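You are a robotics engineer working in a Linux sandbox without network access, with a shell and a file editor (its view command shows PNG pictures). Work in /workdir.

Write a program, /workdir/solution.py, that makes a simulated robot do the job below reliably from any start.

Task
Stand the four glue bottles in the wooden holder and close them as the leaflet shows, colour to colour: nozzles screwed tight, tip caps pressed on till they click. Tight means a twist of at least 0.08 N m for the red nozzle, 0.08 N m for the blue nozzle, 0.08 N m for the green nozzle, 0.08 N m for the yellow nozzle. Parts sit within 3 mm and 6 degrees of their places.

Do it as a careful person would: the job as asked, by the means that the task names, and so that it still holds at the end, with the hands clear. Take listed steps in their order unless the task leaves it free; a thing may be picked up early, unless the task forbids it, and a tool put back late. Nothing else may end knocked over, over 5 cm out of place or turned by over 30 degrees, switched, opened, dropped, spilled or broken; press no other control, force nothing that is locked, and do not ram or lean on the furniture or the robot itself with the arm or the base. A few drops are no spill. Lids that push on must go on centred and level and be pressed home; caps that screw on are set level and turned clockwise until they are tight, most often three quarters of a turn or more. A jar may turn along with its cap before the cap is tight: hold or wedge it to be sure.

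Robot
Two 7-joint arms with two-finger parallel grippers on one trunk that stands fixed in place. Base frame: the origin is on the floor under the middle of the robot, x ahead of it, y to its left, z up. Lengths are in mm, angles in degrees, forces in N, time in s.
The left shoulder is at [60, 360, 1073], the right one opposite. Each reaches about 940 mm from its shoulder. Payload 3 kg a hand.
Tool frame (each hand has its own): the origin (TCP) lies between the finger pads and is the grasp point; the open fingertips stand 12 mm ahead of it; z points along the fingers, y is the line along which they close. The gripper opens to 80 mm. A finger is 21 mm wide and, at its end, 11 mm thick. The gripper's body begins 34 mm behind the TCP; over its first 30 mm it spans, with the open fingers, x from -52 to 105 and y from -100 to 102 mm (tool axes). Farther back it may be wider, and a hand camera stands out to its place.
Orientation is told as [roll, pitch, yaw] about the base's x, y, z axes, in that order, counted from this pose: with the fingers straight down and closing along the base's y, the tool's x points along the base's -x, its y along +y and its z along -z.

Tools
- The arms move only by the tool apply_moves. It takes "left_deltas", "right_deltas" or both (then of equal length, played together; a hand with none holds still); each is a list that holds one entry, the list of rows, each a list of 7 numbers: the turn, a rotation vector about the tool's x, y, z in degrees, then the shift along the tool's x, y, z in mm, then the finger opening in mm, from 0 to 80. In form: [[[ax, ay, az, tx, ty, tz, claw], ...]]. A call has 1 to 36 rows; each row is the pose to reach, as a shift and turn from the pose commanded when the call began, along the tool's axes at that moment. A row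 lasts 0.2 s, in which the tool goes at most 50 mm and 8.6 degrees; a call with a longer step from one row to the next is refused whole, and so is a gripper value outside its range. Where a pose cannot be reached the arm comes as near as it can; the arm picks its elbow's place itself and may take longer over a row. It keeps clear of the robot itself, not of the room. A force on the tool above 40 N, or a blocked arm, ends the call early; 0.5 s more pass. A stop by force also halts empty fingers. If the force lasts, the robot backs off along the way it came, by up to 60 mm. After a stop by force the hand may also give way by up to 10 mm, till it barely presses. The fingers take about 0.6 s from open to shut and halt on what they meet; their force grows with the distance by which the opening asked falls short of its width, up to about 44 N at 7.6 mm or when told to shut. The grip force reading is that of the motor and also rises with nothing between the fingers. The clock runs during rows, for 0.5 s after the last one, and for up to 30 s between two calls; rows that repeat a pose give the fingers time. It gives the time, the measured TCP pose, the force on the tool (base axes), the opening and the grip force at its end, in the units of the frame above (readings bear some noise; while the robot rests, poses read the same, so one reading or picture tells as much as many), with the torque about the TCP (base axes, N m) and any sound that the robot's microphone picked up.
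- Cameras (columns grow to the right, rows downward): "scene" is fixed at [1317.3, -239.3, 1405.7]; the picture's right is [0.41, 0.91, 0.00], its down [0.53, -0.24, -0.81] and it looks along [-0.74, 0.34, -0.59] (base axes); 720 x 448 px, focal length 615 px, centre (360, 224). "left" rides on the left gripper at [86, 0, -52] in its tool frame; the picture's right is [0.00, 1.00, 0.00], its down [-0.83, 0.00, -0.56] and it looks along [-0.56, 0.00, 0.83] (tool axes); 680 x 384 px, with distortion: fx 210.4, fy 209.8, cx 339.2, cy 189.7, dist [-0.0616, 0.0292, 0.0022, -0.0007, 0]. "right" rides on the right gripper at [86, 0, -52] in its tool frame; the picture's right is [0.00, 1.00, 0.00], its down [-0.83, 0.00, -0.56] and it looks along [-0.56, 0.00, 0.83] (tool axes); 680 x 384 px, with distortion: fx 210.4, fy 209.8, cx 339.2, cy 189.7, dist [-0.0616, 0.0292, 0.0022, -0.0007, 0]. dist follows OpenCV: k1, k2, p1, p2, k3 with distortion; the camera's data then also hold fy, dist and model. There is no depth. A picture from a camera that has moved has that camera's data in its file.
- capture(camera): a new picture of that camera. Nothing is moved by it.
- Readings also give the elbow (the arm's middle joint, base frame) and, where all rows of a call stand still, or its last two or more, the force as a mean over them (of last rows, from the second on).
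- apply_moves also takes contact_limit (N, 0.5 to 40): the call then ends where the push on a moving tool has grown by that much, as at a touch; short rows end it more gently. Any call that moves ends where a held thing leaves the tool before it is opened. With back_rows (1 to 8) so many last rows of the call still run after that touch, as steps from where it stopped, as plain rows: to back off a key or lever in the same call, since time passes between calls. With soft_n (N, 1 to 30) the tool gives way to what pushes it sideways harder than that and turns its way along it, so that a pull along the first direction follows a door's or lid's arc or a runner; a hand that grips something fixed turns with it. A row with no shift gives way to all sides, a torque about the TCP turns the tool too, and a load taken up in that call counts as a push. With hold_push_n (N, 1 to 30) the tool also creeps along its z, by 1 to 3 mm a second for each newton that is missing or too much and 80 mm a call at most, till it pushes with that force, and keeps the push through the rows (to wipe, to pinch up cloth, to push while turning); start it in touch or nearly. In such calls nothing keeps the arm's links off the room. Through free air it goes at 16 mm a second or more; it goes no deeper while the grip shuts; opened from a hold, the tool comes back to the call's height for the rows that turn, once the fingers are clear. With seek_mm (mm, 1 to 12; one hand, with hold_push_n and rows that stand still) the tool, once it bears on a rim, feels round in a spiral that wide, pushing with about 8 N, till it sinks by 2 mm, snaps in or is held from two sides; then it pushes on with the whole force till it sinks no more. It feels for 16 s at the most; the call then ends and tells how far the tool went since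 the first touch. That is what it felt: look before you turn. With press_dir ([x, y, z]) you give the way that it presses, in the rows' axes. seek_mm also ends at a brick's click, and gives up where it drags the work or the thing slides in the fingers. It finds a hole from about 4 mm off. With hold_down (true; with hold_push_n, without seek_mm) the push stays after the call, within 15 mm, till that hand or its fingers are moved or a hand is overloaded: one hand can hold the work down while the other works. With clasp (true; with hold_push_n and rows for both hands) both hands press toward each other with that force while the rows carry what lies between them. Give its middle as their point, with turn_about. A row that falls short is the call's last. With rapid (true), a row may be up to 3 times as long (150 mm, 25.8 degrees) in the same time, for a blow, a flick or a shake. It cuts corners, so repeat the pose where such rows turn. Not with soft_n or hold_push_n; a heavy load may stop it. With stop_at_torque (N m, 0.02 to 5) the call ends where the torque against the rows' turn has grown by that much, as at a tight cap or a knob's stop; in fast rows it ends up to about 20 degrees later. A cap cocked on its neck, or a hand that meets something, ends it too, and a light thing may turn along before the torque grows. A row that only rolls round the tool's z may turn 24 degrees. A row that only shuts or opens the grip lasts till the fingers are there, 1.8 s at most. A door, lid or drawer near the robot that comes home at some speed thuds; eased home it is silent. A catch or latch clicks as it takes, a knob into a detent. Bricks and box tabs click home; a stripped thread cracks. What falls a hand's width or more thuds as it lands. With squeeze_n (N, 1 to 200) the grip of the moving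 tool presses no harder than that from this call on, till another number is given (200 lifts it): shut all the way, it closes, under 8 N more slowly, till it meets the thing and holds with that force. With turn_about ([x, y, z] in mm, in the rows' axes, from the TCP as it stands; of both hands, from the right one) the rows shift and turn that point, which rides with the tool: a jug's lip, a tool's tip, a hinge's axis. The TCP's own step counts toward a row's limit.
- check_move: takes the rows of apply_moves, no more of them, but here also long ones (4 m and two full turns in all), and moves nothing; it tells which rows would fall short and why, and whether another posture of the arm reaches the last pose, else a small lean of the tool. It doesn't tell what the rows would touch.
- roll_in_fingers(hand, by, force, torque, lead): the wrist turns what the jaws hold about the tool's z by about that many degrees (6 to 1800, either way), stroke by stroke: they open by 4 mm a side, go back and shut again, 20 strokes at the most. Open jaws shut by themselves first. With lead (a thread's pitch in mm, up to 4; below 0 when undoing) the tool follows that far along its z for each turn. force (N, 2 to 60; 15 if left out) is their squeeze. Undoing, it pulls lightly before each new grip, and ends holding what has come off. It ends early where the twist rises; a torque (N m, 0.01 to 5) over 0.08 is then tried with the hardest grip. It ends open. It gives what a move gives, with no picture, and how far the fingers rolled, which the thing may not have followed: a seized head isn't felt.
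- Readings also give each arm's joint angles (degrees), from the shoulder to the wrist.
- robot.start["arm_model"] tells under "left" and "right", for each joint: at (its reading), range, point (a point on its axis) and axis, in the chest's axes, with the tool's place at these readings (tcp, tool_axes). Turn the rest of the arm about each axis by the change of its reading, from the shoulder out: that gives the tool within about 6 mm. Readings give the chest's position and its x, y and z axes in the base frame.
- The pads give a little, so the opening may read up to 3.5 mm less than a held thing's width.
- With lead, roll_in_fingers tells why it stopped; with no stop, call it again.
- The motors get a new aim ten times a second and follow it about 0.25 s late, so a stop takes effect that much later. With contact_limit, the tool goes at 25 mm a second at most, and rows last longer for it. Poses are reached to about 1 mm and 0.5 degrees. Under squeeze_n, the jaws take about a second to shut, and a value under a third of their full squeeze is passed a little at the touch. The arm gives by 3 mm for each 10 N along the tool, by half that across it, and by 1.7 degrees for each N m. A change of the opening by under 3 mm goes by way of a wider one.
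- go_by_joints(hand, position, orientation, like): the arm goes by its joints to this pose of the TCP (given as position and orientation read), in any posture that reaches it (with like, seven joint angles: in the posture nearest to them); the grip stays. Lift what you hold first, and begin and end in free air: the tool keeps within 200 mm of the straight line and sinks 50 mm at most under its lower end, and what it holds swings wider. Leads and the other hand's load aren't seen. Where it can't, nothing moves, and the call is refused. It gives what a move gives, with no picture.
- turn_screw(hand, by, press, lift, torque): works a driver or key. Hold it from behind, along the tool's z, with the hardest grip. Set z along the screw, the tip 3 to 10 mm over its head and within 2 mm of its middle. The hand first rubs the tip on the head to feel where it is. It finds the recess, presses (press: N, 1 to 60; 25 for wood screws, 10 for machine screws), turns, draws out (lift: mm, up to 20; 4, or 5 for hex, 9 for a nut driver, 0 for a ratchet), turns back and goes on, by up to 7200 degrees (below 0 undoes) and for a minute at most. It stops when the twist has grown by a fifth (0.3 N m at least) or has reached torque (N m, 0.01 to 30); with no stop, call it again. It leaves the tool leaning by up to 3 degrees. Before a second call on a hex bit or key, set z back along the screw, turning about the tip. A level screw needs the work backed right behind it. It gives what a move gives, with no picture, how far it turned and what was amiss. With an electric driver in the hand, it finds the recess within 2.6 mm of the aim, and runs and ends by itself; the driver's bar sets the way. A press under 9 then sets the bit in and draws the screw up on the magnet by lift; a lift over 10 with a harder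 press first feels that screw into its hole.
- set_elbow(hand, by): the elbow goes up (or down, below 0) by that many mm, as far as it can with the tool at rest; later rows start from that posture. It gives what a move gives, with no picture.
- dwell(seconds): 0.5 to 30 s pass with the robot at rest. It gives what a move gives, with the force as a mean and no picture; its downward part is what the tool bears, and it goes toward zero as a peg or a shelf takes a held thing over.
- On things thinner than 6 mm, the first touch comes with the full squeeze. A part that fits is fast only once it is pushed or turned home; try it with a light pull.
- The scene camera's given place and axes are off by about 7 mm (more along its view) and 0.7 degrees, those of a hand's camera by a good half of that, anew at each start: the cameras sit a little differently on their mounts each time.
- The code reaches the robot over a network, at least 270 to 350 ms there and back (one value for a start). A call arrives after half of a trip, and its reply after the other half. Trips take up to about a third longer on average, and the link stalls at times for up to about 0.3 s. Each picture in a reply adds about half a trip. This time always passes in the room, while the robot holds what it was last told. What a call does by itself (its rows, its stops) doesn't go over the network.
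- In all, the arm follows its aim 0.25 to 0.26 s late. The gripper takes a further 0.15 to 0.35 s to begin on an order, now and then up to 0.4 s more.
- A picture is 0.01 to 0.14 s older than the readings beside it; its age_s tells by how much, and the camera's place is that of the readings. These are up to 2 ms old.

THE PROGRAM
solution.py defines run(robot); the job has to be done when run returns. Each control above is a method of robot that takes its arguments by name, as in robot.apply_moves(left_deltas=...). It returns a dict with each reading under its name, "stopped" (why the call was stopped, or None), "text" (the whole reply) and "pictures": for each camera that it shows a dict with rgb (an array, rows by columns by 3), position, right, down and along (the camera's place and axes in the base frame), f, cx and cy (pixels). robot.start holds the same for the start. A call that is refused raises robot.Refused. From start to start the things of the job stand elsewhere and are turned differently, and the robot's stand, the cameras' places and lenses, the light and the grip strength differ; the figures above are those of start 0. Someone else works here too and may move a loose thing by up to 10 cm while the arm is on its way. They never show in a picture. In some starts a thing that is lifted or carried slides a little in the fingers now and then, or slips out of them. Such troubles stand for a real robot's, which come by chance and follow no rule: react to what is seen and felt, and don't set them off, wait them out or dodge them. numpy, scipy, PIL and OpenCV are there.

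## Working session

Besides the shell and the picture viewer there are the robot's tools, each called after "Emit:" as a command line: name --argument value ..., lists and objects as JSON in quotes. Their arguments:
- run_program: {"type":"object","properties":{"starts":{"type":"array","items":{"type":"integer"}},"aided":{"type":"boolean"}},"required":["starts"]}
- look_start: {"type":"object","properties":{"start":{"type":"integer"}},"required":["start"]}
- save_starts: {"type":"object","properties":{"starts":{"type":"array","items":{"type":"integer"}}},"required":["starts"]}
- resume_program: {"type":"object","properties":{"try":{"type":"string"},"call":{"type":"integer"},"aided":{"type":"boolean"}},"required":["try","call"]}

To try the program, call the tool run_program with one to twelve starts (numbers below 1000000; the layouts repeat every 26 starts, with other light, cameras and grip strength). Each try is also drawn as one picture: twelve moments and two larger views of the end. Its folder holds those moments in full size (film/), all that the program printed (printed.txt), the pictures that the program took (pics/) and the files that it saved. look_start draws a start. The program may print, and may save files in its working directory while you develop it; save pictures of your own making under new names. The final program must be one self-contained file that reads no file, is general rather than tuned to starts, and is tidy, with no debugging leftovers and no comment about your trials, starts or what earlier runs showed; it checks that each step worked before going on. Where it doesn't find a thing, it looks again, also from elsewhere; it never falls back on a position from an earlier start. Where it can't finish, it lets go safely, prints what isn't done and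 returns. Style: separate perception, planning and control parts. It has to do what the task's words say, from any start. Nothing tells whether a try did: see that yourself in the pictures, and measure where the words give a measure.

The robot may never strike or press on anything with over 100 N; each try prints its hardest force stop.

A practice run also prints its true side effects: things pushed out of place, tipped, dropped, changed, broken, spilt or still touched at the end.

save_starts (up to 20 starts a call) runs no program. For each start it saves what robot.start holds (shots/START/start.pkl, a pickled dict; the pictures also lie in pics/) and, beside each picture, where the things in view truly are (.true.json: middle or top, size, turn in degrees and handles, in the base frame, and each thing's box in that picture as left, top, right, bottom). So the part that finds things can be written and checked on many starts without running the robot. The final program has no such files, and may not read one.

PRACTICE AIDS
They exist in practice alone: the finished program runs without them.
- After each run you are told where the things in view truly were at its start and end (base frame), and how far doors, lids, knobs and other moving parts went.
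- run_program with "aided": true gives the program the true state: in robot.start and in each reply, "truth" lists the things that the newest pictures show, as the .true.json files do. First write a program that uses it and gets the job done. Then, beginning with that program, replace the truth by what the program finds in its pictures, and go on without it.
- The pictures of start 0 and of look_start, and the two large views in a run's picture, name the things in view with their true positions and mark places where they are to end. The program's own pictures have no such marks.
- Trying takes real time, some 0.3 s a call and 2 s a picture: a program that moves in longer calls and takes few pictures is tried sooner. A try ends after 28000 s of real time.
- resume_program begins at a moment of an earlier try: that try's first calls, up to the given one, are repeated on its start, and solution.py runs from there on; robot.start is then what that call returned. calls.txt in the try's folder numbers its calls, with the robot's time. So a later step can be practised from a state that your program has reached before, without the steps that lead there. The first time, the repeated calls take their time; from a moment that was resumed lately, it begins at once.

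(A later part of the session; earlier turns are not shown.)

```bash
cd /workdir; cat src/f_search.py src/g_room.py
```

```text
# ======================================================================================================================
# Perception: searching for a part
# ======================================================================================================================

def likeness(part, places, axes, masks, solids):
    """For each pose of the part, how well its colour fills its own paint and stays off the rest.

    masks holds the views, each with the pixels that count in it.
    """
    points, normals, kinds = part.shape.template
    world = places[:, None] + points @ axes.transpose(0, 2, 1)
    normals = normals @ axes.transpose(0, 2, 1)
    middles = world[:, kinds == 0].mean(1)
    total, weight = np.zeros(len(places)), np.zeros(len(places))
    for view, mask in masks.items():
        sight = view.camera.p - middles
        facing = (normals @ unit(sight)[:, :, None])[..., 0]
        share = np.where(kinds == 2, 0.7 * (np.abs(facing) < 0.3), np.maximum(facing, 0.0))
        uv = view.project(world)
        seen = share * sample(mask, uv)
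        coloured = seen * sample(view.colour[part.colour], uv)
        on, off = (coloured[:, group].sum(1) / (seen[:, group].sum(1) + 1e-6) for group in (kinds == 0, kinds > 0))
        trust = (seen.sum(1) / share.sum(1)) ** 2 * np.minimum(1.0, 250.0 / np.linalg.norm(sight, axis=1)) ** 2
        trust *= view.shows(middles, solids)
        total, weight = total + trust * (on - off), weight + trust
    return total / (weight + 0.1)


def candidates(part, height, masks):
    """Points at this height that the views show in the part's colour."""
    spots = [np.zeros((0, 3))]
    for view, mask in masks.items():
        patches = view.blobs(part.colour, mask)
        if len(patches):
            rays = view.rays(patches)
            rays = rays[rays[:, 2] < -0.3]
            spots.append(view.camera.p + rays * ((height - view.camera.p[2]) / rays[:, 2:]))
    spots = np.vstack(spots)
    return spots[np.unique(np.floor(spots[:, :2] / 6), axis=0, return_index=True)[1]]


def best_apart(shape, middles, axes, scores, count):
    """The numbers of the best poses, leaving out each that is much like a better one."""
    broad = (axes[:, :, None, 0] * axes[:, None, :, 0]).reshape(-1, 9) * (shape is BOTTLE)
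    marks = np.c_[middles / shape.size[0] * 2, 1.5 * axes[:, :, 2], 1.5 * broad]
    chosen, left = [], np.argsort(-scores)
    while len(left) and len(chosen) < count:
        chosen.append(left[0])
        left = left[np.linalg.norm(marks[left] - marks[left[0]], axis=1) > 1]
    return np.array(chosen)


def search(part, rests, masks, solids, near, radius):
    """The likeliest few poses of the part round a place, each with its likeness.

    It sets out from the given ways to rest. A single one is kept to; from several, the pose may stray every way.
    """
    shape, chance, loose = part.shape, np.random.default_rng(0), len(rests) > 1
    spins = turn("z", np.arange(0.0, 360.0 if loose else 180.0, 30.0 if loose or shape is BOTTLE else 180.0)[:, None])
    seeds = [(spot, spin @ rest.R) for rest in rests for spot in candidates(part, rest(shape.middle)[2], masks)
             if np.linalg.norm((spot - near)[:2]) < radius for spin in spins]
    if not seeds:
        return []
    middles, axes = map(np.array, zip(*seeds))
    shifts, turns = np.array([1, 1, 0.5 * loose]) * shape.size[0] / 6, np.array([0.7 * loose, 0.7 * loose, 1]) * 15.0
    for keep, spread in ((20, 1.0), (12, 0.8), (8, 0.5), (6, 0.3), (5, 0.15), (5, 0.0)):
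        places = middles - axes @ shape.middle
        scores = likeness(part, places, axes, masks, solids)
        scores -= np.min([solid.distance(middles) for solid in solids], axis=0) < 3
        best = best_apart(shape, middles, axes, scores, keep)
        found = [(Frame(places[k], axes[k]), float(scores[k])) for k in best]
        parents = np.repeat(best, 16 + 24 * loose)
        strays = spread * chance.normal(size=(2, len(parents), 3))
        middles = np.vstack([middles[best], middles[parents] + shifts * strays[0]])
        axes = np.vstack([axes[best], Rotation.from_rotvec(turns * strays[1], degrees=True).as_matrix() @ axes[parents]])
    return found


# ======================================================================================================================
# Perception: whatever else stands on the table
# ======================================================================================================================

BOARD_HEIGHT = 400.0


def textured_points(views):
    """Points in space, from features that two pictures show alike."""
    sift, found = cv2.SIFT_create(1500, contrastThreshold=0.02), []
    for view in views:
        grey = cv2.cvtColor(view.rgb, cv2.COLOR_RGB2GRAY)
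        keys, descriptors = sift.detectAndCompute(grey, view.open_mask)
        if len(keys) > 1:
            found.append((view.camera.p, view.rays([key.pt for key in keys]), descriptors))
    points = [np.zeros((0, 3))]
    for (eye, rays, descriptors), (other_eye, other_rays, other_descriptors) in itertools.combinations(found, 2):
        pairs = np.array([(best.queryIdx, best.trainIdx) for best, second
                          in cv2.BFMatcher().knnMatch(descriptors, other_descriptors, k=2)
                          if best.distance < 0.8 * second.distance], int).reshape(-1, 2)
        a, b = rays[pairs[:, 0]], other_rays[pairs[:, 1]]
        across = np.cross(a, b)
        sine = np.linalg.norm(across, axis=1) + 1e-9
        reach, other_reach = ((np.cross(other_eye - eye, ray) * across).sum(1) / sine ** 2 for ray in (b, a))
        gap = np.abs(across @ (other_eye - eye)) / sine
        good = (sine > 0.15) & (np.minimum(reach, other_reach) > 60) & (gap < 0.003 * (reach + other_reach))
        points.append((eye + reach[:, None] * a)[good])
    return np.vstack(points)


def standing_boards(points, table):
    """Solids under the flat, upright or leaning things that many of the points lie on, such as the leaflet."""
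    chance, boards = np.random.default_rng(0), []
    points = points[(points[:, 2] > table + 20) & (points[:, 2] < table + BOARD_HEIGHT)]
    while len(points) >= 40:
        corners = points[chance.integers(len(points), size=(600, 3))]
        normals = unit(np.cross(corners[:, 1] - corners[:, 0], corners[:, 2] - corners[:, 0]))
        near = np.abs(normals @ points.T - (normals * corners[:, 0]).sum(1)[:, None]) < 4.0
        near = near[(near.sum(1) * (np.abs(normals[:, 2]) < 0.8) * normals.any(1)).argmax()]
        if near.sum() < 40:
            break
        middle = points[near].mean(0)
        normal = np.linalg.svd(points[near] - middle, full_matrices=False)[2][2]
        along = unit(np.cross(normal, UP))
        slope = np.cross(along, normal)
        ends = np.percentile((points[near] - middle) @ along, (1, 99)) + (-120.0, 120.0)
        levels = (table, table + BOARD_HEIGHT)
        board = Solid.around([middle + end * along + (level - middle[2]) / slope[2] * slope + side * normal
                              for end in ends for level in levels for side in (-3.0, 3.0)]).down_to(table)
        if np.ptp(np.percentile(points[near] @ along, (10, 90))) > 1.5 * BOTTLE.size[0]:
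            boards.append(board)
            near |= board.distance(points) < 15
        points = points[~near]
    return boards


def low_heaps(points, table):
    """Solids round the clusters of points that lie a little over the table."""
    points = points[(points[:, 2] > table + 7) & (points[:, 2] < table + 40)]
    count, labels = connected_components(cdist(points, points) < 30)
    heaps = []
    for cluster in (points[labels == label] for label in range(count)):
        if len(cluster) >= 4 and np.ptp(cluster, axis=0).max() > 15:
            top = (cluster[:, None] + circle(14.0, 8)).reshape(-1, 3) * (1, 1, 0) + (np.median(cluster[:, 2]) + 3) * UP
            heaps.append(Solid.around(np.vstack([top, top * (1, 1, 0) + table * UP])))
    return heaps


# ======================================================================================================================
# Perception: what is known of the whole scene
# ======================================================================================================================

CLEARLY_SEEN = 0.55
SURELY_SEEN = 0.75


class Scene:
    """The holder, the twelve parts and the things that only have to be kept clear of."""

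    def __init__(self, holder, views):
        self.holder, self.table = holder, holder.table
        self.parts = {(shape, colour): Part(shape, colour) for shape in SHAPES for colour in holder.order}
        for part in self.parts.values():
            self.find(part, views, holder.frame.p, 480.0)
        self.standing_room = [part.frame.p for part in self.parts.values() if part.frame]
        points = textured_points(views)
        self.unexplained = points[np.linalg.norm(points - holder.frame.p, axis=1) < 700]
        self.boards, self.heaps = [], []
        self.map_surroundings()

    def map_surroundings(self):
        """Makes boards and heaps of the points in space that belong to none of the known things."""
        for solid in self.solids():
            self.unexplained = self.unexplained[solid.distance(self.unexplained) > 12]
        points = self.unexplained
        self.boards = standing_boards(points, self.table)
        for board in self.boards:
            points = points[board.distance(points) > 15]
        self.heaps = low_heaps(points, self.table)

    def solids(self, *without):
        """The holder and the parts whose places are known."""
        return self.holder.solids + [solid for part in self.parts.values() if part not in without for solid in part.solids]

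    def on_table(self, seat):
        return seat.p[2] < self.table + 1

    def base(self, part):
        """The part that this one goes on; None for a bottle."""
        return None if part.shape is BOTTLE else self.parts[SHAPES[part.stage - 1], part.colour]

    def seat(self, part, heights):
        """The part's frame at one of the heights RIM, SET or HOME over what it goes on."""
        under = self.base(part).frame if self.base(part) else self.holder.pocket(part.colour)
        return Frame.upright(*under((0.0, 0.0, heights[part.shape])), under.yaw)

    def home(self, part):
        """The part's frame when the job is done."""
        height = sum(HOME[shape] for shape in SHAPES[:part.stage + 1])
        return self.holder.pocket(part.colour).shifted(height * UP)

    def refit(self, part, frame, views, shift, rise=0.0, lean=0.0):
        """Fits the part to the views; shift and rise (mm) and lean (degrees) are how far it may be from the frame."""
        spread = (shift, shift, rise, lean, lean, 2 * shift * (part.shape is BOTTLE or frame.lean > 5))
        pivot = Frame.upright(*frame(part.shape.middle))
        return fit_model(part, frame, views, spread, self.solids(part), (6.0, 4.0, 2.5, 1.5), pivot)

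    def masks(self, part, views):
        """For each view, the pixels that do not show some other known thing of the part's colour."""
        painted = [other.frame(other.shape.middles[other.shape.paint]) for other in self.parts.values()
                   if other is not part and other.colour == part.colour and other.frame]
        return {view: view.without(view.open_mask, [self.holder.mark(part.colour), *painted]) for view in views}

    def best_pose(self, part, views, near, radius, fallen=False):
        """Searches the views for the part round a place. Gives how clearly it shows, and its frame or None."""
        standing = [resting(part.shape, np.eye(3), self.table)]
        lying = [resting(part.shape, turn(*how), self.table + height)
                 for how in FALLEN[part.shape] for height in (0.0, HOLDER_SIZE[2])]
        best, masks = (CLEARLY_SEEN, None), self.masks(part, views)
        for rests, play in [(standing, 0.0)] + fallen * [(standing + lying, 6.0)]:
            for frame, score in search(part, rests, masks, self.solids(part), near, radius):
                if score > 0.2 and best[0] < SURELY_SEEN:
                    fit = self.refit(part, frame, views, 4.0, play, 2 * play)
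                    best = max(best, (fit.agreement + 0.25 * score - 0.01 * play, fit.frame), key=FIRST)
        return best

    def find(self, part, views, near, radius, fallen=False):
        """Notes where the part is, if the views show it clearly round this place."""
        _, frame = self.best_pose(part, views, near, radius, fallen)
        part.frame = frame or part.frame
        return frame is not None

    def find_on_seat(self, part, views):
        """Whether a part whose place is not known sits where it belongs."""
        if self.base(part) is None or self.base(part).done:
            part.frame = self.seat(part, SET)
            part.placed = self.is_seated(part, views) and (part.shape is CAP or self.looks_like(part, views) > 0.2)
            part.frame = part.frame if part.placed else None
        return part.placed

    def is_seated(self, part, views):
        """Measures a part on its seat, and tells whether it is there."""
        outlined = self.measure_stack(part, views)
        return self.covers_spout(part, views) if part.shape is CAP else outlined

    def covers_spout(self, cap, views):
        """Whether the nozzle's white spout is hidden under the cap's colour."""
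        nozzle = self.base(cap)
        spout = nozzle.frame(np.outer(np.linspace(20.0, 30.0, 11), UP))
        shown = [(view, spout[view.shows(spout, self.solids(cap, nozzle))]) for view in views]
        colour = np.concatenate([sample(view.colour[cap.colour], view.project(points)) for view, points in shown])
        return len(colour) > 3 and colour.mean() > 0.5

    def looks_like(self, part, views):
        return likeness(part, part.frame.p[None], part.frame.R[None], self.masks(part, views), self.solids(part))[0]

    def confirm(self, part, view):
        """Whether the part is about where it was. If it has not moved, the old and the new measure count alike."""
        fit = self.refit(part, part.frame, [view], 4.0)
        if fit.agreement > 0.45:
            change = (part.frame.inverse @ fit.frame).change
            part.frame = part.frame @ Frame.step(change / 2) if np.linalg.norm(change[:3]) < 2.5 else fit.frame
        return fit.agreement > 0.45

    def measure_seat(self, part, view):
        """Where the part is to be set, measured afresh in the view; None if what it goes on does not show there."""
        if self.base(part):
            return self.seat(part, SET) if self.measure_stack(self.base(part), [view]) else None
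        parts = [solid for other in self.parts.values() for solid in other.solids]
        fit = fit_model(self.holder, self.holder.frame, [view], (0.7, 0.7, 0, 0, 0, 0.2), parts, (2.5, 1.5))
        return Holder(fit.frame, self.holder.order).pocket(part.colour) if fit.agreement > 0.3 else None

    def measure_stack(self, part, views):
        """Measures a part on its seat together with those under it. Tells whether it is there."""
        base = self.base(part)
        if base:
            proud = self.proud(part)
            self.measure_stack(base, views)
            part.frame = self.seat(part, HOME).shifted(proud * UP)
        fit = self.refit(part, part.frame, views, 0.5 if base else 1.2, 3.0 if base else 0.0)
        if fit.agreement > 0.4:
            part.frame = fit.frame
        return fit.agreement > 0.4

    def proud(self, part):
        """How far the part stands over its home."""
        return float(part.frame.p[2] - self.seat(part, HOME).p[2])

    def follow_moved(self, views):
        """Looks for the loose parts that the views show to be gone from their places."""
        for part in self.parts.values():
            if part.frame and not part.placed:
                points, solids = part.frame(part.shape.template[0][:70]), self.solids(part)
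                showing = [view for view in views if np.linalg.norm(part.frame.p - view.camera.p) < 330
                           and view.shows(points, solids).mean() > 0.7]
                if showing and (self.looks_like(part, showing) < 0.1 or len(showing) > 1
                                and self.refit(part, part.frame, showing, 1.0).agreement < 0.4):
                    self.find(part, views, part.frame.p, 160.0, fallen=len(views) > 1)

    def in_hand(self, part, held, view):
        """The part's frame in the tool's, measured in the view; None if it does not show between the fingers.

        One picture tells little of the distance, so the part is first taken to have only slid downward, if at all.
        """
        pivot, large = Frame.upright(*view.tool.p, HandPose.nearest(view.tool).yaw), part.shape is BOTTLE
        slid = [(0, 0, -drop, 0, 0, 0) for drop in (0, 5, 10)], (0, 0.5, 3, 0.3 * large, 3 * large, 0.5 * large)
        swung = [(ahead, 0, -drop, 0, pitch, 0) for ahead in (0, -7, 7) for drop in (0, 7, -5, 14)
                 for pitch in (0, -15, 15, -30, 30)], (3, 0.5, 3, 0.3, 5, 0.5)
        for (changes, spread), least in ((slid, 0.44 if large else 0.35), (swung, 0.55)):
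            best = (least, None)
            for change in changes:
                guess = pivot @ Frame.step(change) @ pivot.inverse @ view.tool @ held
                fit = fit_model(part, guess, [view], spread, (), (6.0, 4.0, 2.5, 1.5), pivot)
                best = max(best, (fit.agreement - 0.01 * abs(change[2]), fit.frame), key=FIRST)
                if best[0] > 0.65:
                    break
            if best[1]:
                return view.tool.inverse @ best[1]
        return None
```

```bash
cd /workdir; cat src/h_kin.py src/i_plan.py src/j_agenda.py
```

```text
# ======================================================================================================================
# Planning: what an arm can reach
# ======================================================================================================================

WRIST_RADIUS = 54.0
WRIST_LENGTH = 207.0
WRIST_OFFSET = 88.0
ARM_LENGTH = 725.0


class Chain:
    """An arm's kinematics, from the model that the robot gives."""

    def __init__(self, model, chest):
        self.zero = np.array(model["at"], float)
        self.limits = np.array(model["range"], float)
        self.points = chest(model["point"])
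        self.axes = unit(np.array(model["axis"], float) @ chest.R.T)
        self.tool = chest @ Frame(np.array(model["tcp"], float),
                                  Rotation.from_matrix(np.array(model["tool_axes"], float).T).as_matrix())
        self.shoulder = self.points[0]
        self.sense = float(np.sign(self.shoulder[1] - chest.p[1]))

    def forward(self, joints):
        """The tool's frame, and a point on each joint's axis with the axis."""
        p, R, axes, points = np.zeros(3), np.eye(3), [], []
        for axis, point, angle in zip(self.axes, self.points, np.radians(joints - self.zero)):
            axes.append(R @ axis)
            points.append(p + R @ point)
            R = R @ cv2.Rodrigues(axis * angle)[0]
            p = points[-1] - R @ point
        return Frame(p, R) @ self.tool, np.array(points), np.array(axes)

    def azimuth(self, point):
        return heading(point - self.shoulder)

    def wound(self, pose, wrist=None):
        """The same pose, its yaw counted as the last joint would wind to it (or has wound, at that angle)."""
        middle = self.azimuth(pose.p) + self.sense * (self.limits[6].mean() if wrist is None else wrist)
        return HandPose(pose.p, middle + wrap(pose.yaw - middle), pose.tilt)

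    def may_reach(self, pose):
        """A quick test that rules out the poses that are plainly too far away."""
        way = pose.frame((0.0, 0.0, -WRIST_LENGTH)) - self.shoulder
        return np.hypot(np.linalg.norm(way[:2]) - WRIST_OFFSET, way[2]) < ARM_LENGTH

    def solve(self, pose):
        """The joints of the elbow-up posture at this pose, or None where it is out of reach."""
        if not self.may_reach(pose):
            return None
        azimuth = self.azimuth(pose.frame((0.0, 0.0, -WRIST_LENGTH)))
        joints = np.array([-self.sense * azimuth, 25.0, 0.0, 105.0, 0.0, 50.0,
                           self.sense * (self.wound(pose).yaw - azimuth)])
        scale, goal = np.array([1, 1, 1, 5, 5, 5.0]), pose.frame
        for _ in range(25):
            tool, points, axes = self.forward(joints)
            error = np.r_[goal.p - tool.p, np.degrees(cv2.Rodrigues(goal.R @ tool.R.T)[0].ravel())] * scale
            if np.linalg.norm(error) < 0.5:
                return joints
            jacobian = np.vstack([np.radians(np.cross(axes, tool.p - points)).T, axes.T])
            jacobian = np.delete(jacobian * scale[:, None], 2, axis=1)
            step = np.linalg.solve(jacobian.T @ jacobian + 0.05 * np.eye(6), jacobian.T @ error)
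            joints = joints + np.insert(step * min(1.0, 25 / np.abs(step).max()), 2, 0.0)
        return None

    def spare(self, joints):
        """Degrees to spare before a joint's limit, a stretched elbow or a straight wrist; negative if none."""
        if joints is None:
            return -90.0
        return float(min((joints - self.limits[:, 0]).min() - 8, (self.limits[:, 1] - joints).min() - 8,
                         joints[3] - 34, joints[5] - 2))

    def ease(self, pose):
        return self.spare(self.solve(pose))

    def wrist_balls(self, joints):
        """The middles of balls, WRIST_RADIUS in size, that hold the wrist's housing and the forearm."""
        tool, points, _ = self.forward(joints)
        bulge = unit(np.cross(points[5] - tool.p, tool.R[:, 2]))
        forearm = np.linspace(points[5], points[3], 6)[1:4]
        return np.vstack([points[5] + np.outer((-15, 30, 75), bulge), forearm, forearm[0] + 60 * bulge])

    def nearest_easy(self, pose):
        """The pose, drawn towards the shoulder as far as it takes to be within easy reach."""
        inward = unit((self.shoulder - pose.p) * (1, 1, 0))
        for distance in range(0, 240, 20):
            if self.ease(pose.shifted(distance * inward)) > 12:
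                return pose.shifted(distance * inward)
        return None

    @property
    def rest(self):
        """High in front of the own shoulder, out of the other arm's way."""
        return HandPose(self.shoulder + (250.0, 0.0, 330.0), 0.0)


# Wrist angle, tilt, height over the table, and offset of the hand from the spot, along its view and along the holder.
SURVEY = ((80, 15, 230, 0, -70), (35, -12, 175, -50, 40), (-10, 20, 270, -30, 0), (-85, 0, 200, -20, 80),
          (-130, 25, 175, 30, 0), (-170, 5, 220, -20, -70))


def survey_poses(chain, holder):
    """Hand poses from which the holder and the table round it are seen from all sides."""
    for wrist, tilt, height, ahead, along in SURVEY:
        yaw = chain.azimuth(holder.frame.p) + chain.sense * wrist
        spot = holder.frame((along, 0.0, height)) + turn("z", yaw)[:, 0] * ahead
        pose = chain.nearest_easy(HandPose(spot, yaw, tilt))
        if pose:
            yield pose



# ======================================================================================================================
# Planning: room for the hand, grasps and routes
# ======================================================================================================================

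GRIP_HEIGHT = {BOTTLE: 86.0, NOZZLE: 16.5, CAP: 16.0}
GRIP_GAP = 15.0
LEAST_GAP = 1.5
AWKWARD = 4.0
HEADROOM = 45.0
# The hand's body in the tool's frame. Boxes: the palm, the block behind it, the camera's bracket and the camera.
HAND_BOXES = (((-33, -101, -140), (33, 102, -34)), ((-54, -17, -98), (-33, 17, -44)),
              ((33, -15, -100), (80, 15, -55)), ((80, -15, -100), (105, 15, -47)))
HAND_BALLS = (((0.0, -53.8, -72.7), 50.5), ((0.0, 52.8, -79.7), 50.5))


@lru_cache(maxsize=None)
def hand_points(opening):
    """Points all over the hand's surface, in the tool's frame."""
    points = [circle(48.0, 30) + z * UP for z in range(-280, -90, 12)]
    for low, high in HAND_BOXES:
        axes = [np.linspace(a, b, (b - a) // 9 + 2) for a, b in zip(low, high)]
        grid = np.stack(np.meshgrid(*axes), -1).reshape(-1, 3)
        points.append(grid[((grid == low) | (grid == high)).any(1)])
    for (middle, radius), angle in itertools.product(HAND_BALLS, np.radians(np.arange(-40, 91, 10))):
        points.append(circle(radius * np.cos(angle), int(36 * np.cos(angle)) + 1) + radius * np.sin(angle) * UP + middle)
    for solid in finger_solids(opening):
        points += [np.linspace(a, b, 5) for a, b in itertools.combinations(solid.corners, 2)]
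    return np.unique(np.vstack(points).round(), axis=0)


class Room:
    """What the hand has to stay clear of. Each solid reaches down to the table, so the way up is always free."""

    def __init__(self, solids, table):
        self.solids = [solid.down_to(table) for solid in solids]
        self.bounds = np.reshape([(solid.corners.min(0), solid.corners.max(0)) for solid in self.solids], (-1, 2, 3))

    def clearance(self, points, radius=0.0):
        """The gap, up to 20 mm, between the nearest solid and balls round the points."""
        gap, points = 20.0 + radius, np.asfortranarray(points)
        apart = np.maximum(self.bounds[:, 0] - points.max(0), points.min(0) - self.bounds[:, 1]).max(1)
        for k in np.argsort(apart):
            if gap <= max(apart[k], 0.0):
                break
            near = ((points > self.bounds[k, 0] - gap) & (points < self.bounds[k, 1] + gap)).all(1)
            gap = self.solids[k].distance(points[near]).min(initial=gap)
        return float(gap - radius)


@dataclass
class Grasp:
    """A hand pose round a part, the part's width between the fingers, and how much less sure the hold is."""
    pose: HandPose
    width: float
    cost: float

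    @property
    def opening(self):
        return float(min(round(self.width + GRIP_GAP), 80))


@dataclass
class Move:
    """A way to carry a part: the arm, the grasp, and the seats that the part can then be put on."""
    part: Part
    arm: object
    grasp: Grasp
    seats: list
    cost: float


def grip_lines(part, step):
    """Level lines square to the part's axis: their heights on the axis, headings, the widths there, and costs."""
    axes, size = part.frame.R, part.shape.size
    across = heading(axes[:, 2]) + 90
    if part.shape is not BOTTLE and abs(axes[2, 2]) > 0.97:
        height = GRIP_HEIGHT[part.shape] if axes[2, 2] > 0 else 6.0
        return [(height, line, size[0], 0.0) for line in np.arange(0.0, 180.0, 2 * step)]
    if part.shape is not BOTTLE:
        return [(9.0, across, size[0], 0.0), (18.0, across, size[0], 0.5)]
    if not part.fallen:
        return [(GRIP_HEIGHT[BOTTLE], heading(axes[:, 1]), size[1], 0.0), (78.0, heading(axes[:, 0]), size[0], 3.0)]
    sides = [k for k in (0, 1) if abs(axes[2, k]) < 0.3]
    return [(101.0, across, NECK_WIDTH, 4.0)] + [(height, heading(axes[:, k]), size[k], cost) for k in sides
                                                 for height, cost in ((74.0, 0.0), (52.0, 0.5), (24.0, 1.5))]


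def grasps(part, table, step):
    """The ways, step degrees apart, to take the part from above. Those like one that has failed cost more."""
    tilts = np.arange(-30.0, 53.0, step)
    for (height, line, width, cost), side, tilt in itertools.product(grip_lines(part, step), (-90, 90), tilts):
        lowest = table + 2.5 + FINGERTIP * np.cos(np.radians(tilt)) + 9 * abs(np.sin(np.radians(tilt)))
        point = part.frame((0.0, 0.0, height))
        pose = HandPose(point, line + side, tilt).at_height(max(point[2], lowest))
        unlike = [np.linalg.norm([*(pose.p - failed.p), wrap(pose.yaw - failed.yaw), 2 * (tilt - failed.tilt)])
                  for failed in part.failed_grasps]
        yield Grasp(pose, width, cost + 0.04 * abs(tilt) + 5 * ramp(np.array(unlike), 50.0, 0.0).sum())


def standing_tilt(held):
    """The hand's tilt at which the held part (its frame in the tool's) is upright."""
    return float(np.degrees(np.arctan2(held.R[0, 2], -held.R[2, 2])))


def holding(held, seat, yaw):
    """The hand's pose at this yaw that stands the held part upright on the seat."""
    pose = HandPose(np.zeros(3), yaw, standing_tilt(held))
    return pose.shifted(seat.p - pose.frame(held.p))


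def placings(shape, held, seat):
    """The hand's poses that put the held part on the seat. A seat with a level z is a place to lay it on the table."""
    if seat.lean > 45:
        poses = []
        for tilt in wrap(standing_tilt(held) + np.array([-90.0, 90.0])):
            axis = HandPose(np.zeros(3), 0.0, tilt).frame.R @ held.R[:, 2]
            pose = HandPose(np.zeros(3), heading(seat.R[:, 2]) - heading(axis), tilt)
            lying = resting(shape, pose.frame.R @ held.R, seat.p[2])
            poses.append(pose.shifted(seat.p * (1, 1, 0) + lying.p - pose.frame(held.p)))
        return poses
    if shape is BOTTLE:
        yaws = seat.yaw - (holding(held, seat, 0.0).frame @ held).yaw + np.array([0.0, 180.0])
    else:
        yaws = seat.yaw + np.arange(0.0, 360.0, 30.0)
    return [holding(held, seat, yaw) for yaw in yaws]


class Planner:
    """Chooses how one part is taken and set down."""

    def __init__(self, scene, part, solids=None):
        self.scene, self.part = scene, part
        base = scene.base(part) if part.shape is CAP and solids is None else None
        self.room = Room((solids or scene.solids(part, base)) + scene.boards, scene.table)
        self.heaps = Room(scene.heaps, scene.table)
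        self.base = Room(base.solids if base else [], scene.table)

    def pose_cost(self, chain, pose, opening, held=None):
        """How tight and how strained the pose is; infinite if the hand does not fit or the arm does not reach."""
        if not chain.may_reach(pose):
            return np.inf
        hand, table = hand_points(opening), self.scene.table
        points = pose.frame(hand)
        gap = self.room.clearance(points)
        if gap < LEAST_GAP or min(self.base.clearance(points), points[:, 2].min() - table) < LEAST_GAP:
            return np.inf
        if held and any(solid.distance(held.inverse(hand[hand[:, 2] > -70])).min() < LEAST_GAP
                        for solid in self.part.shape.solids):
            return np.inf
        joints = chain.solve(pose)
        if chain.spare(joints) < 0:
            return np.inf
        balls = chain.wrist_balls(joints)
        gap = min(gap, self.room.clearance(balls, WRIST_RADIUS), balls[:, 2].min() - WRIST_RADIUS - table)
        if gap < LEAST_GAP:
            return np.inf
        return (3 * ramp(gap, 15.0, 0.0) ** 2 + 3 * ramp(chain.spare(joints), 30.0, 0.0) ** 2
                + 2 * ramp(self.heaps.clearance(points), 8.0, -8.0))

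    def placing(self, chain, held, opening, seats, yaw):
        """The cheapest way (cost, seat, pose) to put the held part on one of the seats, coming from this yaw."""
        best = (np.inf, None, None)
        for number, seat in enumerate(seats):
            steepest = 92.0 if self.scene.on_table(seat) else 55.0
            options = [chain.wound(pose) for pose in placings(self.part.shape, held, seat) if abs(pose.tilt) < steepest]
            for pose in sorted(options, key=lambda pose: abs(pose.yaw - yaw)):
                cost = 0.1 * number + 0.002 * abs(pose.yaw - yaw) + 0.02 * abs(pose.tilt)
                if cost < best[0]:
                    cost += self.pose_cost(chain, pose, opening, held)
                    best = min(best, (cost, seat, pose), key=FIRST)
        return best

    def carrying(self, arms, seats=None, steps=(7.5, 2.5)):
        """The cheapest move onto one of the seats, or without seats the cheapest grasp. The first arm is preferred."""
        best, onward = Move(self.part, None, None, seats, np.inf), {}
        for step in steps:
            for grasp in sorted(grasps(self.part, self.scene.table, step), key=lambda grasp: grasp.cost):
                held = grasp.pose.frame.inverse @ self.part.frame
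                hold = (*(held.p / 4).round(), round(standing_tilt(held) / 2),
                        *(held.R[1] * (self.part.shape is BOTTLE)).round())
                for number, arm in enumerate(arms):
                    pose = arm.chain.wound(grasp.pose)
                    cost = grasp.cost + 0.4 * number + 0.001 * abs(pose.yaw - arm.pose.yaw)
                    if cost + onward.get((arm, hold), 0.0) < best.cost:
                        cost += self.pose_cost(arm.chain, pose, grasp.opening, held)
                        if seats is not None and cost < best.cost and (arm, hold) not in onward:
                            onward[arm, hold] = self.placing(arm.chain, held, grasp.opening, seats, pose.yaw)[0]
                        cost += onward.get((arm, hold), 0.0)
                        if cost < best.cost:
                            best = Move(self.part, arm, grasp, seats, cost)
            if best.cost < AWKWARD + 2 * (seats is not None):
                break
        return best

    def next_move(self, arms, aside):
        """The move that gets the part farthest: onto its seat, else upright onto the table, else to lie better."""
        choices = [self.free_seats, lambda: self.lying_seats(arms)]
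        if not aside:
            choices.insert(0, lambda: [self.scene.seat(self.part, SET)])
        moves = (self.carrying(arms, seats) for seats in (choice() for choice in choices) if seats)
        return next((move for move in moves if move.arm), None)

    def adjusted(self, move, before):
        """The move's grasp, now that the part is seen a little off its frame before; None if that no longer fits."""
        now, pose, chain = self.part.frame, move.grasp.pose, move.arm.chain
        spin = heading((now.R @ before.R.T)[:, 0])
        grasp = Grasp(HandPose(now(before.inverse(pose.p)), pose.yaw + spin, pose.tilt), move.grasp.width, 0.0)
        held = grasp.pose.frame.inverse @ now
        return grasp if self.pose_cost(chain, chain.wound(grasp.pose), grasp.opening, held) < np.inf else None

    def from_above(self, arms, point, opening):
        """The arm and the upright pose that suit work at this point best, or None."""
        options = [(0.4 * number + 0.004 * abs(wrist + 45), arm,
                    HandPose(point, arm.chain.azimuth(point) + arm.chain.sense * wrist))
                   for number, arm in enumerate(arms) for wrist in range(-150, 61, 15)]
        costs = [cost + self.pose_cost(arm.chain, pose, opening) for cost, arm, pose in options]
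        return options[int(np.argmin(costs))][1:] if min(costs) < np.inf else None

    def free_spots(self):
        """Places on the bare table among those where parts have stood: roomy ones near the robot first."""
        scene, chosen = self.scene, []
        corners = scene.standing_room + [scene.holder.frame.p]
        spots = [(a + b) / 2 for a, b in itertools.combinations_with_replacement(corners, 2)]
        spots = [spot for spot in spots
                 if min(room.clearance((spot + 3 * UP)[None], 32.0) for room in (self.room, self.heaps)) > 10]

        def hardship(spot):
            room = min(solid.distance(spot + 3 * UP) for solid in scene.holder.solids + scene.boards)
            return np.linalg.norm(spot[:2] - (450.0, 0.0)) - 4 * min(room, 80.0)

        for spot in sorted(spots, key=hardship):
            if len(chosen) < 7 and all(np.linalg.norm(other - spot) > 40 for other in chosen):
                chosen.append(spot)
        return chosen

    def free_seats(self):
        """Frames in which the part could stand on the bare table."""
        yaws = self.scene.holder.frame.yaw + np.array([90.0, 0.0] if self.part.shape is BOTTLE else [0.0])
        return [Frame.upright(*spot[:2], self.scene.table, yaw) for spot in self.free_spots() for yaw in yaws]

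    def lying_seats(self, arms):
        """A few places to lay a fallen part, from which it could be stood up."""
        shape, seats, standing = self.part.shape, [], self.free_seats()
        for spot, yaw in itertools.product(self.free_spots(), np.arange(0.0, 360.0, 45.0)):
            if len(seats) == 4 or not self.part.fallen:
                break
            lying = resting(shape, turn("z", yaw) @ turn("x", 90), self.scene.table)
            trial = Part(shape, self.part.colour, lying.shifted((spot - lying(shape.middle)) * (1, 1, 0)))
            if (min(room.clearance(trial.frame(shape.seams[::7])) for room in (self.room, self.heaps)) > 12 and
                    Planner(self.scene, trial, self.scene.solids(self.part)).carrying(arms, standing, (7.5,)).arm):
                seats.append(Frame(trial.frame.p * (1, 1, 0) + self.scene.table * UP, trial.frame.R))
        return seats


def route(scene, chain, start, goal, load=()):
    """Poses high over all that stands on the table, from above the start to above the goal.

    The arm can go by its joints from each to the next. load holds the corners of what the hand carries.
    """
    points = np.vstack([hand_points(80.0)[::5], (0.0, 0.0, 15.0), *load])
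    goal, boards = chain.wound(goal), Room(scene.boards, scene.table)
    poses = [start.towards(goal, share) for share in np.linspace(0, 1, 7)]
    top = max(scene.table + BOTTLE.size[2], *(solid.corners[:, 2].max() for solid in scene.solids()))
    height = top + HEADROOM + max(-(points @ pose.frame.R.T)[:, 2].min() for pose in poses)
    poses = [pose.at_height(max(pose.p[2], height)) for pose in poses]
    anchor = chain.shoulder + 450.0 * unit((scene.holder.frame.p - chain.shoulder) * (1, 1, 0))

    def clear(frame):
        return frame(points)[:, 2].min() > top + HEADROOM / 2 and boards.clearance(frame(points)) > 12

    def drawn_in(pose):
        options = (pose.shifted(share * (anchor - pose.p) * (1, 1, 0)) for share in np.linspace(0, 1, 8))
        return next((option for option in options if chain.ease(option) > 3 and clear(option.frame)), pose)

    def legs(first, last):
        ends = chain.solve(poses[first]), chain.solve(poses[last])
        if last - first == 1 or all(end is not None for end in ends) and all(
                clear(chain.forward(joints)[0]) for joints in np.linspace(*ends, 9)[1:-1]):
            return [poses[last]]
        middle = (first + last) // 2
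        poses[middle] = drawn_in(poses[middle])
        return legs(first, middle) + legs(middle, last)

    return [poses[0], *legs(0, len(poses) - 1)]


def viewing_poses(scene, chain, point):
    """Hand poses, clear of everything, from which a place on the table is seen from different sides."""
    boards = Room(scene.boards, scene.table)
    for wrist, height in ((0, 210), (-170, 190), (-85, 230), (80, 200), (-40, 280), (-130, 280)):
        yaw = chain.azimuth(point) + chain.sense * wrist
        above = HandPose(point * (1, 1, 0) + (scene.table + height) * UP, yaw, 10.0)
        inward = unit((scene.holder.frame.p - point) * (1, 1, 0))
        options = (chain.nearest_easy(above.shifted(distance * inward)) for distance in (0, 50, 100))
        yield from itertools.islice(
            (pose for pose in options if pose and boards.clearance(pose.frame(hand_points(80.0))) > 15), 1)


# ======================================================================================================================
# Planning: the order of the work
# ======================================================================================================================

MOST_SETBACKS = 7


class Agenda:
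    """Keeps to the leaflet's order: all bottles, then all nozzles, then all tip caps.

    In between it has lost parts looked for, and parts moved aside that the full holder would wall in.
    """

    def __init__(self, scene, arms):
        self.scene, self.arms = scene, arms
        self.later_costs, self.moved_aside = {}, []

    def later_cost(self, part):
        """How hard it will be to grasp a loose part when its turn comes and the holder is full."""
        if (part, part.frame) not in self.later_costs:
            solids = self.scene.holder.solids
            for other in self.scene.parts.values():
                if other.stage > part.stage:
                    solids += other.solids
                elif other is not part:
                    solids += [solid.at(self.scene.home(other)) for solid in other.shape.solids]
            self.later_costs[part, part.frame] = Planner(self.scene, part, solids).carrying(self.arms).cost
        return self.later_costs[part, part.frame]

    def easier_now(self, part):
        return Planner(self.scene, part).carrying(self.arms).cost < self.later_cost(part) - 1.0

    def next_step(self):
        """What to do next and with which part; None if there is nothing more to try."""
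        scene = self.scene
        undone = [part for part in scene.parts.values() if not part.done and part.setbacks < MOST_SETBACKS]
        due = [part for part in undone if scene.base(part) is None or scene.base(part).done]
        if not due:
            return None
        for part in undone:
            if part.frame is None and part.setbacks < 3:
                return "seek", part
        stage = min(part.stage for part in due)
        walled_in = [part for part in undone if part.shape is not BOTTLE and part.frame and not part.placed
                     and self.later_cost(part) > AWKWARD]

        def urgency(part):
            distances = [np.linalg.norm(part.frame.p - other.frame.p) for other in walled_in if part.frame]
            return part.setbacks - 3 * (part.fallen or part.placed), min(distances, default=0.0)

        first = min((part for part in due if part.stage == stage), key=urgency)
        for part in walled_in:
            if part.stage > stage and not first.fallen and self.moved_aside.count(part) < 2 and self.easier_now(part):
                self.moved_aside.append(part)
                return "move_aside", part
        return "assemble", first
```

```bash
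cd /workdir; cat src/k_arm.py; cat src/z_job.py; cat dev/x_log.py dev/x_drop.py
```

```text
# ======================================================================================================================
# Control: moving one arm
# ======================================================================================================================

MOST_ROWS = 36


class Trouble(Exception):
    """A step did not work."""


class Refusal(Trouble):
    """The robot would not begin a move."""


class Arm:
    """One arm. It keeps track of the commanded pose, from which the robot counts each call's rows."""

    def __init__(self, robot, hand):
        self.robot, self.hand, self.reply = robot, hand, robot.start
        chest = Frame(np.array(robot.start["chest position"], float), np.array(robot.start["chest axes"], float).T)
        self.chain = Chain(robot.start["arm_model"][hand], chest)
        self.mount = Mount(robot.start["pictures"][hand], self.tool)
        self.first_view = View(robot.start["pictures"][hand], self.mount, self.tool, self.opening)
        self.commanded = self.tool
        self.claw = float(np.clip(round(self.opening), 0, 80))
        self.sounds = ""

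    def read(self, name):
        return np.array(self.reply[f"{self.hand}_{name}"], float)

    @property
    def tool(self):
        return Frame(self.read("position"), turn("xyz", self.read("orientation")) @ TOOL_DOWN)

    @property
    def opening(self):
        return float(self.read("opening"))

    @property
    def pose(self):
        return self.chain.wound(HandPose.nearest(self.commanded), self.read("joint angles")[6])

    def call(self, tool, **arguments):
        """Calls one of the robot's tools that move, and keeps its readings and what was heard."""
        try:
            self.reply = tool(**arguments)
        except self.robot.Refused as refusal:
            raise Refusal(f"the robot refused a move of the {self.hand} hand ({refusal})") from refusal
        self.sounds += f"{self.reply.get('heard') or ''} "

    def play(self, frames, **options):
        """Runs through these tool frames, one a row. Gives the reason if the robot stopped early."""
        for first in range(0, len(frames), MOST_ROWS):
            batch = frames[first:first + MOST_ROWS]
            changes = [(self.commanded.inverse @ frame).change for frame in batch]
            rows = [[*map(float, change[3:]), *map(float, change[:3]), float(self.claw)] for change in changes]
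            self.call(self.robot.apply_moves, **{f"{self.hand}_deltas": [rows]}, **options)
            if self.reply["stopped"]:
                self.commanded = self.tool
                return self.reply["stopped"]
            self.commanded = batch[-1]
        return None

    def glide(self, *goals, step=40.0, **options):
        """Moves along straight legs through the poses, slowing down at the end of the last."""
        frames, here = [], self.pose
        for number, goal in enumerate(goals, 1):
            goal = self.chain.wound(goal)
            rows = max(np.linalg.norm(goal.p - here.p) / step,
                       np.hypot(goal.yaw - here.yaw, goal.tilt - here.tilt) / 8.0, 1e-3)
            shares = np.arange(1, np.ceil(rows) + 1) / np.ceil(rows)
            if number == len(goals) and step > 10 and rows > 0.2:
                shares = np.r_[shares[:-1], 1 - np.array([0.4, 0.1, 0.0]) / np.ceil(rows)]
            frames += [here.towards(goal, share).frame for share in shares]
            here = goal
        return self.play(frames, **options)

    def go(self, *goals, **options):
        """A move through free air, which has to arrive."""
        self.glide(*goals, **options)
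        self.check_arrival(goals[-1].frame)

    def check_arrival(self, frame):
        miss = (self.tool.inverse @ frame).change
        if self.reply["stopped"] or np.linalg.norm(miss[:3]) > 8 or np.linalg.norm(miss[3:]) > 3:
            self.commanded = self.tool
            raise Trouble(f"the {self.hand} hand did not arrive ({self.reply['stopped'] or 'out of reach'})")

    def swing(self, goal):
        """A long move by the joints, which ends with the elbow up."""
        joints = self.chain.solve(goal)
        if joints is None:
            self.go(goal)
        else:
            self.go_by_joints(goal.frame, joints, 2)

    def go_by_joints(self, frame, joints, halvings):
        """Where the robot refuses the move, it is made in halves, and in the end in a straight leg."""
        orientation = Rotation.from_matrix(frame.R @ TOOL_DOWN).as_euler("xyz", degrees=True)
        try:
            self.call(self.robot.go_by_joints, hand=self.hand, position=frame.p.tolist(),
                      orientation=orientation.tolist(), like=joints.tolist())
            self.commanded = frame
            self.check_arrival(frame)
        except Refusal:
            if not halvings:
                self.go(HandPose.nearest(frame))
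                return
            middle = (self.read("joint angles") + joints) / 2
            self.go_by_joints(self.chain.forward(middle)[0], middle, halvings - 1)
            self.go_by_joints(frame, joints, halvings - 1)

    def settle(self, pose, tolerance):
        """Goes to the pose, and comes down to it afresh while the hand reads too far to one side."""
        self.go(pose, step=8.0)
        for _ in range(4):
            if np.linalg.norm((self.tool.p - pose.p)[:2]) < tolerance:
                break
            self.go(pose.shifted(2.5 * UP), pose, step=1.3)

    def lower(self, z, step, force):
        """Goes straight down to this height or to a touch. Tells whether it was stopped."""
        return bool(self.glide(self.pose.at_height(z), step=step, contact_limit=force))

    def rise(self, by, step=15.0):
        self.go(self.pose.shifted(by * UP), step=step)

    def jaws(self, opening, **options):
        """Opens or shuts the fingers and waits until they are still."""
        self.claw = opening
        self.play([self.commanded], **options)
        if opening and abs(self.opening - opening) > 3:
            self.wait()

    def wait(self):
        self.play([self.commanded] * 3)

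    def roll(self, degrees, **options):
        """Turns what is between the fingers, stroke by stroke. Gives the reason why it stopped."""
        self.call(self.robot.roll_in_fingers, hand=self.hand, by=degrees, **options)
        self.commanded, self.claw = self.tool, float(np.clip(round(self.opening), 0, 80))
        return self.reply["stopped"] or ""

    def look(self):
        picture = self.robot.capture(camera=self.hand)["pictures"][self.hand]
        return View(picture, self.mount, self.tool, self.opening)


# ======================================================================================================================
# The job
# ======================================================================================================================

def work_through(worker, agenda):
    for skill, part in iter(agenda.next_step, None):
        try:
            getattr(worker, skill)(part)
        except Trouble as trouble:
            print(f"Setback: {trouble}.")
            part.setbacks += 1
            worker.recover()


def run(robot):
    worker = Worker(robot)
    try:
        worker.survey()
        agenda = Agenda(worker.scene, worker.arms)
        work_through(worker, agenda)
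        worker.inspect()
        work_through(worker, agenda)
    except Trouble as trouble:
        print(f"Stopped: {trouble}.")
    finally:
        worker.draw_back()
    left = [str(part) for part in worker.scene.parts.values() if not part.done] if worker.scene else ["everything"]
    print(f"Not done: {', '.join(left)}." if left else "All four bottles stand closed in the holder.")


import pickle as _pk, time as _tm, traceback as _tb, json as _js
np.set_printoptions(precision=1, suppress=True, linewidth=200)
_ST = {"w": None, "n": 0, "pics": [], "setbacks": 0, "t": 0}
_MAX_SETBACKS = 6
def _f(x):
    if isinstance(x, Frame): return f"F{x.p}y{x.yaw:.0f}l{x.lean:.1f}"
    if isinstance(x, HandPose): return f"H{x.p}y{x.yaw:.0f}t{x.tilt:.1f}"
    if isinstance(x, Fit): return f"fit {_f(x.frame)} a{x.agreement:.2f} n{sum(t.sought for t in x.traces)}"
    if isinstance(x, Grasp): return f"G{_f(x.pose)}w{x.width:.0f}"
    if isinstance(x, Arm): return x.hand
    if isinstance(x, Move): return f"M {x.cost:.1f} {_f(x.arm)} {_f(x.grasp)} seat {_f(x.seats[0]) if x.seats else None}"
    if isinstance(x, View): return "view"
    if isinstance(x, float): return f"{x:.2f}" if abs(x) < 1.3 else f"{x:.1f}"
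    if isinstance(x, (tuple, list)): return "(" + ",".join(map(_f, x[:4])) + ")"
    return str(x)
def _log(*a):
    with open("log.txt", "a") as f: f.write(f"#{_ST['n']} " + " ".join(map(str, a)) + "\n")
def _true(part):
    for t in _ST.get("truth") or []:
        if t["name"].replace("-labelled glue", "") == str(part):
            return f"TRUE {t['centre'][0]:.0f} {t['centre'][1]:.0f} {t['foot_top_z'][0]:.0f} y{t['yaw']:.0f} t{t['tilt']}"
    return ""
def _wrap(cls, name, post=None, pre=False):
    fn = getattr(cls, name, None)
    if fn is None: return
    def w(self, *a, **k):
        if pre: _log(">", name, *[_f(x) for x in a if not isinstance(x, list)], f"t={_ST['t']}")
        t = _tm.process_time()
        r = fn(self, *a, **k)
        if not pre: _log("  ", name, *[_f(x) for x in a if not isinstance(x, (View, list))], "->", _f(r), post(self, a, r) if post else "", f"[{_tm.process_time()-t:.1f}s]" if _tm.process_time()-t > 1 else "")
        return r
    setattr(cls, name, w)
_arm = lambda s, a, r: f"| {s.tool.p} F{s.read('force')} op{s.opening} gf{s.read('grip_force')} {s.reply.get('heard') or ''} {(s.reply['stopped'] or '')[:110 if 'roll' in s.reply['text'] else 17]}"
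for _n in ("lower", "jaws", "roll", "settle"): _wrap(Arm, _n, _arm)
for _n in ("assemble", "seek", "recover", "put_down", "lower_to_table", "screw_tight", "press_from_above", "set_on", "grip", "move_aside", "inspect"): _wrap(Worker, _n, pre=True)
for _n in ("refit", "find", "best_pose", "find_on_seat", "is_seated"): _wrap(Scene, _n, lambda s, a, r: _true(a[0]))
_wrap(Scene, "measure_seat")
_wrap(Scene, "in_hand", lambda s, a, r: (f"world {_f(a[2].tool @ r)} " if r else "") + _true(a[0]))
_wrap(Planner, "next_move")
_look = Arm.look
def _look2(self):
    v = _look(self)
    w = _ST["w"]
    _ST["pics"].append(dict(n=_ST["n"], hand=self.hand, tool=(v.tool.p, v.tool.R), opening=v.opening, error=self.mount.error.change, given=(self.mount.given.p, self.mount.given.R),
        holder=(w.scene.holder.frame.p, w.scene.holder.frame.yaw, w.scene.holder.order) if w.scene else None,
        parts={str(p): (p.frame.p, p.frame.R, p.placed) for p in w.scene.parts.values() if p.frame} if w.scene else None,
        load=(str(w.load.part), w.load.held.p, w.load.held.R) if w.load else None, truth=_ST.get("truth")))
    _pk.dump(_ST["pics"], open("looks.pkl", "wb"))
    _log("   look", self.hand, v.tool.p, "q", self.read("joint angles").round())
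    return v
Arm.look = _look2
_init = Worker.__init__
def _init2(self, robot):
    _init(self, robot); _ST["w"] = self
Worker.__init__ = _init2
class _Spy:
    def __init__(s, r): s._r = r; s.start = r.start; s.Refused = r.Refused
    def __getattr__(s, n):
        fn = getattr(s._r, n)
        def w(**k):
            try: r = fn(**k)
            except s.Refused as e:
                _log("   !! REFUSED", n, str(k)[:200], e); raise
            _ST["n"] += 1; _ST["t"] = r.get("time_s", _ST["t"])
            if n == "capture": _ST["truth"] = r.get("truth")
            elif n == "roll_in_fingers": _log("   roll text:", {x: r[x] for x in r if not x.startswith(("left", "right", "chest", "text", "pictures", "truth"))})
            elif r.get("stopped") and ("contact_limit" not in k or "changed by as much" not in r["stopped"]) or r.get("heard"): _log("   !!", n, "t", r["time_s"], r.get("heard"), r["stopped"])
            return r
        return w
_run = run
_print = print
class _Abort(BaseException): pass
def print(*a):
    _log("PRINT", *a); _print(*a)
    if str(a[0]).startswith("Setback"):
        _ST["setbacks"] += 1
        if _ST["setbacks"] >= _MAX_SETBACKS: raise _Abort()
def run(robot):
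    try: _run(_Spy(robot))
    except _Abort: _print("aborted")
    except Exception:
        _log(_tb.format_exc()); _print(_tb.format_exc()[-600:])

# ---- dev only: drop things on purpose
_DROP = dict(shapes=(BOTTLE,), chance=0.8, most=4, stop_stage=1)
_MAX_SETBACKS = 12
_travel = Worker.travel
_dropped = []
def _travel2(self, arm, goal):
    if "rng" not in _ST: _ST["rng"] = np.random.default_rng(int(abs(arm.robot.start["left_force"][0] * 1e3) + arm.robot.start["pictures"]["left"]["rgb"].sum() % 100000))
    rng = _ST["rng"]
    if self.load and self.load.part.shape in _DROP["shapes"] and self.load.part not in _dropped:
        _dropped.append(self.load.part)
        if rng.random() < _DROP["chance"] and _ST.setdefault("drops", 0) < _DROP["most"]:
            _ST["drops"] += 1
            load = [self.load.held(solid.corners) for solid in self.load.part.shape.solids]
            above, *others = route(self.scene, arm.chain, arm.pose, goal, load)
            how = rng.choice(3, p=(0.6, 0.3, 0.1))
            if how == 0: arm.go(arm.pose.towards(above, rng.uniform(0.6, 1.0)))
            elif how == 1: arm.go(above); arm.swing(above.towards(others[0], rng.uniform(0.1, 0.9)))
            else: _travel(self, arm, goal)
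            _log("DROP", self.load.part, how, _f(self.load.frame))
            arm.jaws(min(self.load.grasp.width + 6, 80)); arm.jaws(0.0, squeeze_n=30)
            raise Trouble("dropped on purpose")
    _travel(self, arm, goal)
Worker.travel = _travel2
_next = Agenda.next_step
def _next2(self):
    r = _next(self)
    if r and r[0] == "assemble" and r[1].stage >= _DROP["stop_stage"]:
        _log("BELIEF", *[f"{p}:{_f(p.frame)}" for p in self.scene.parts.values()]); _print("stage done"); raise _Abort()
    return r
Agenda.next_step = _next2
```

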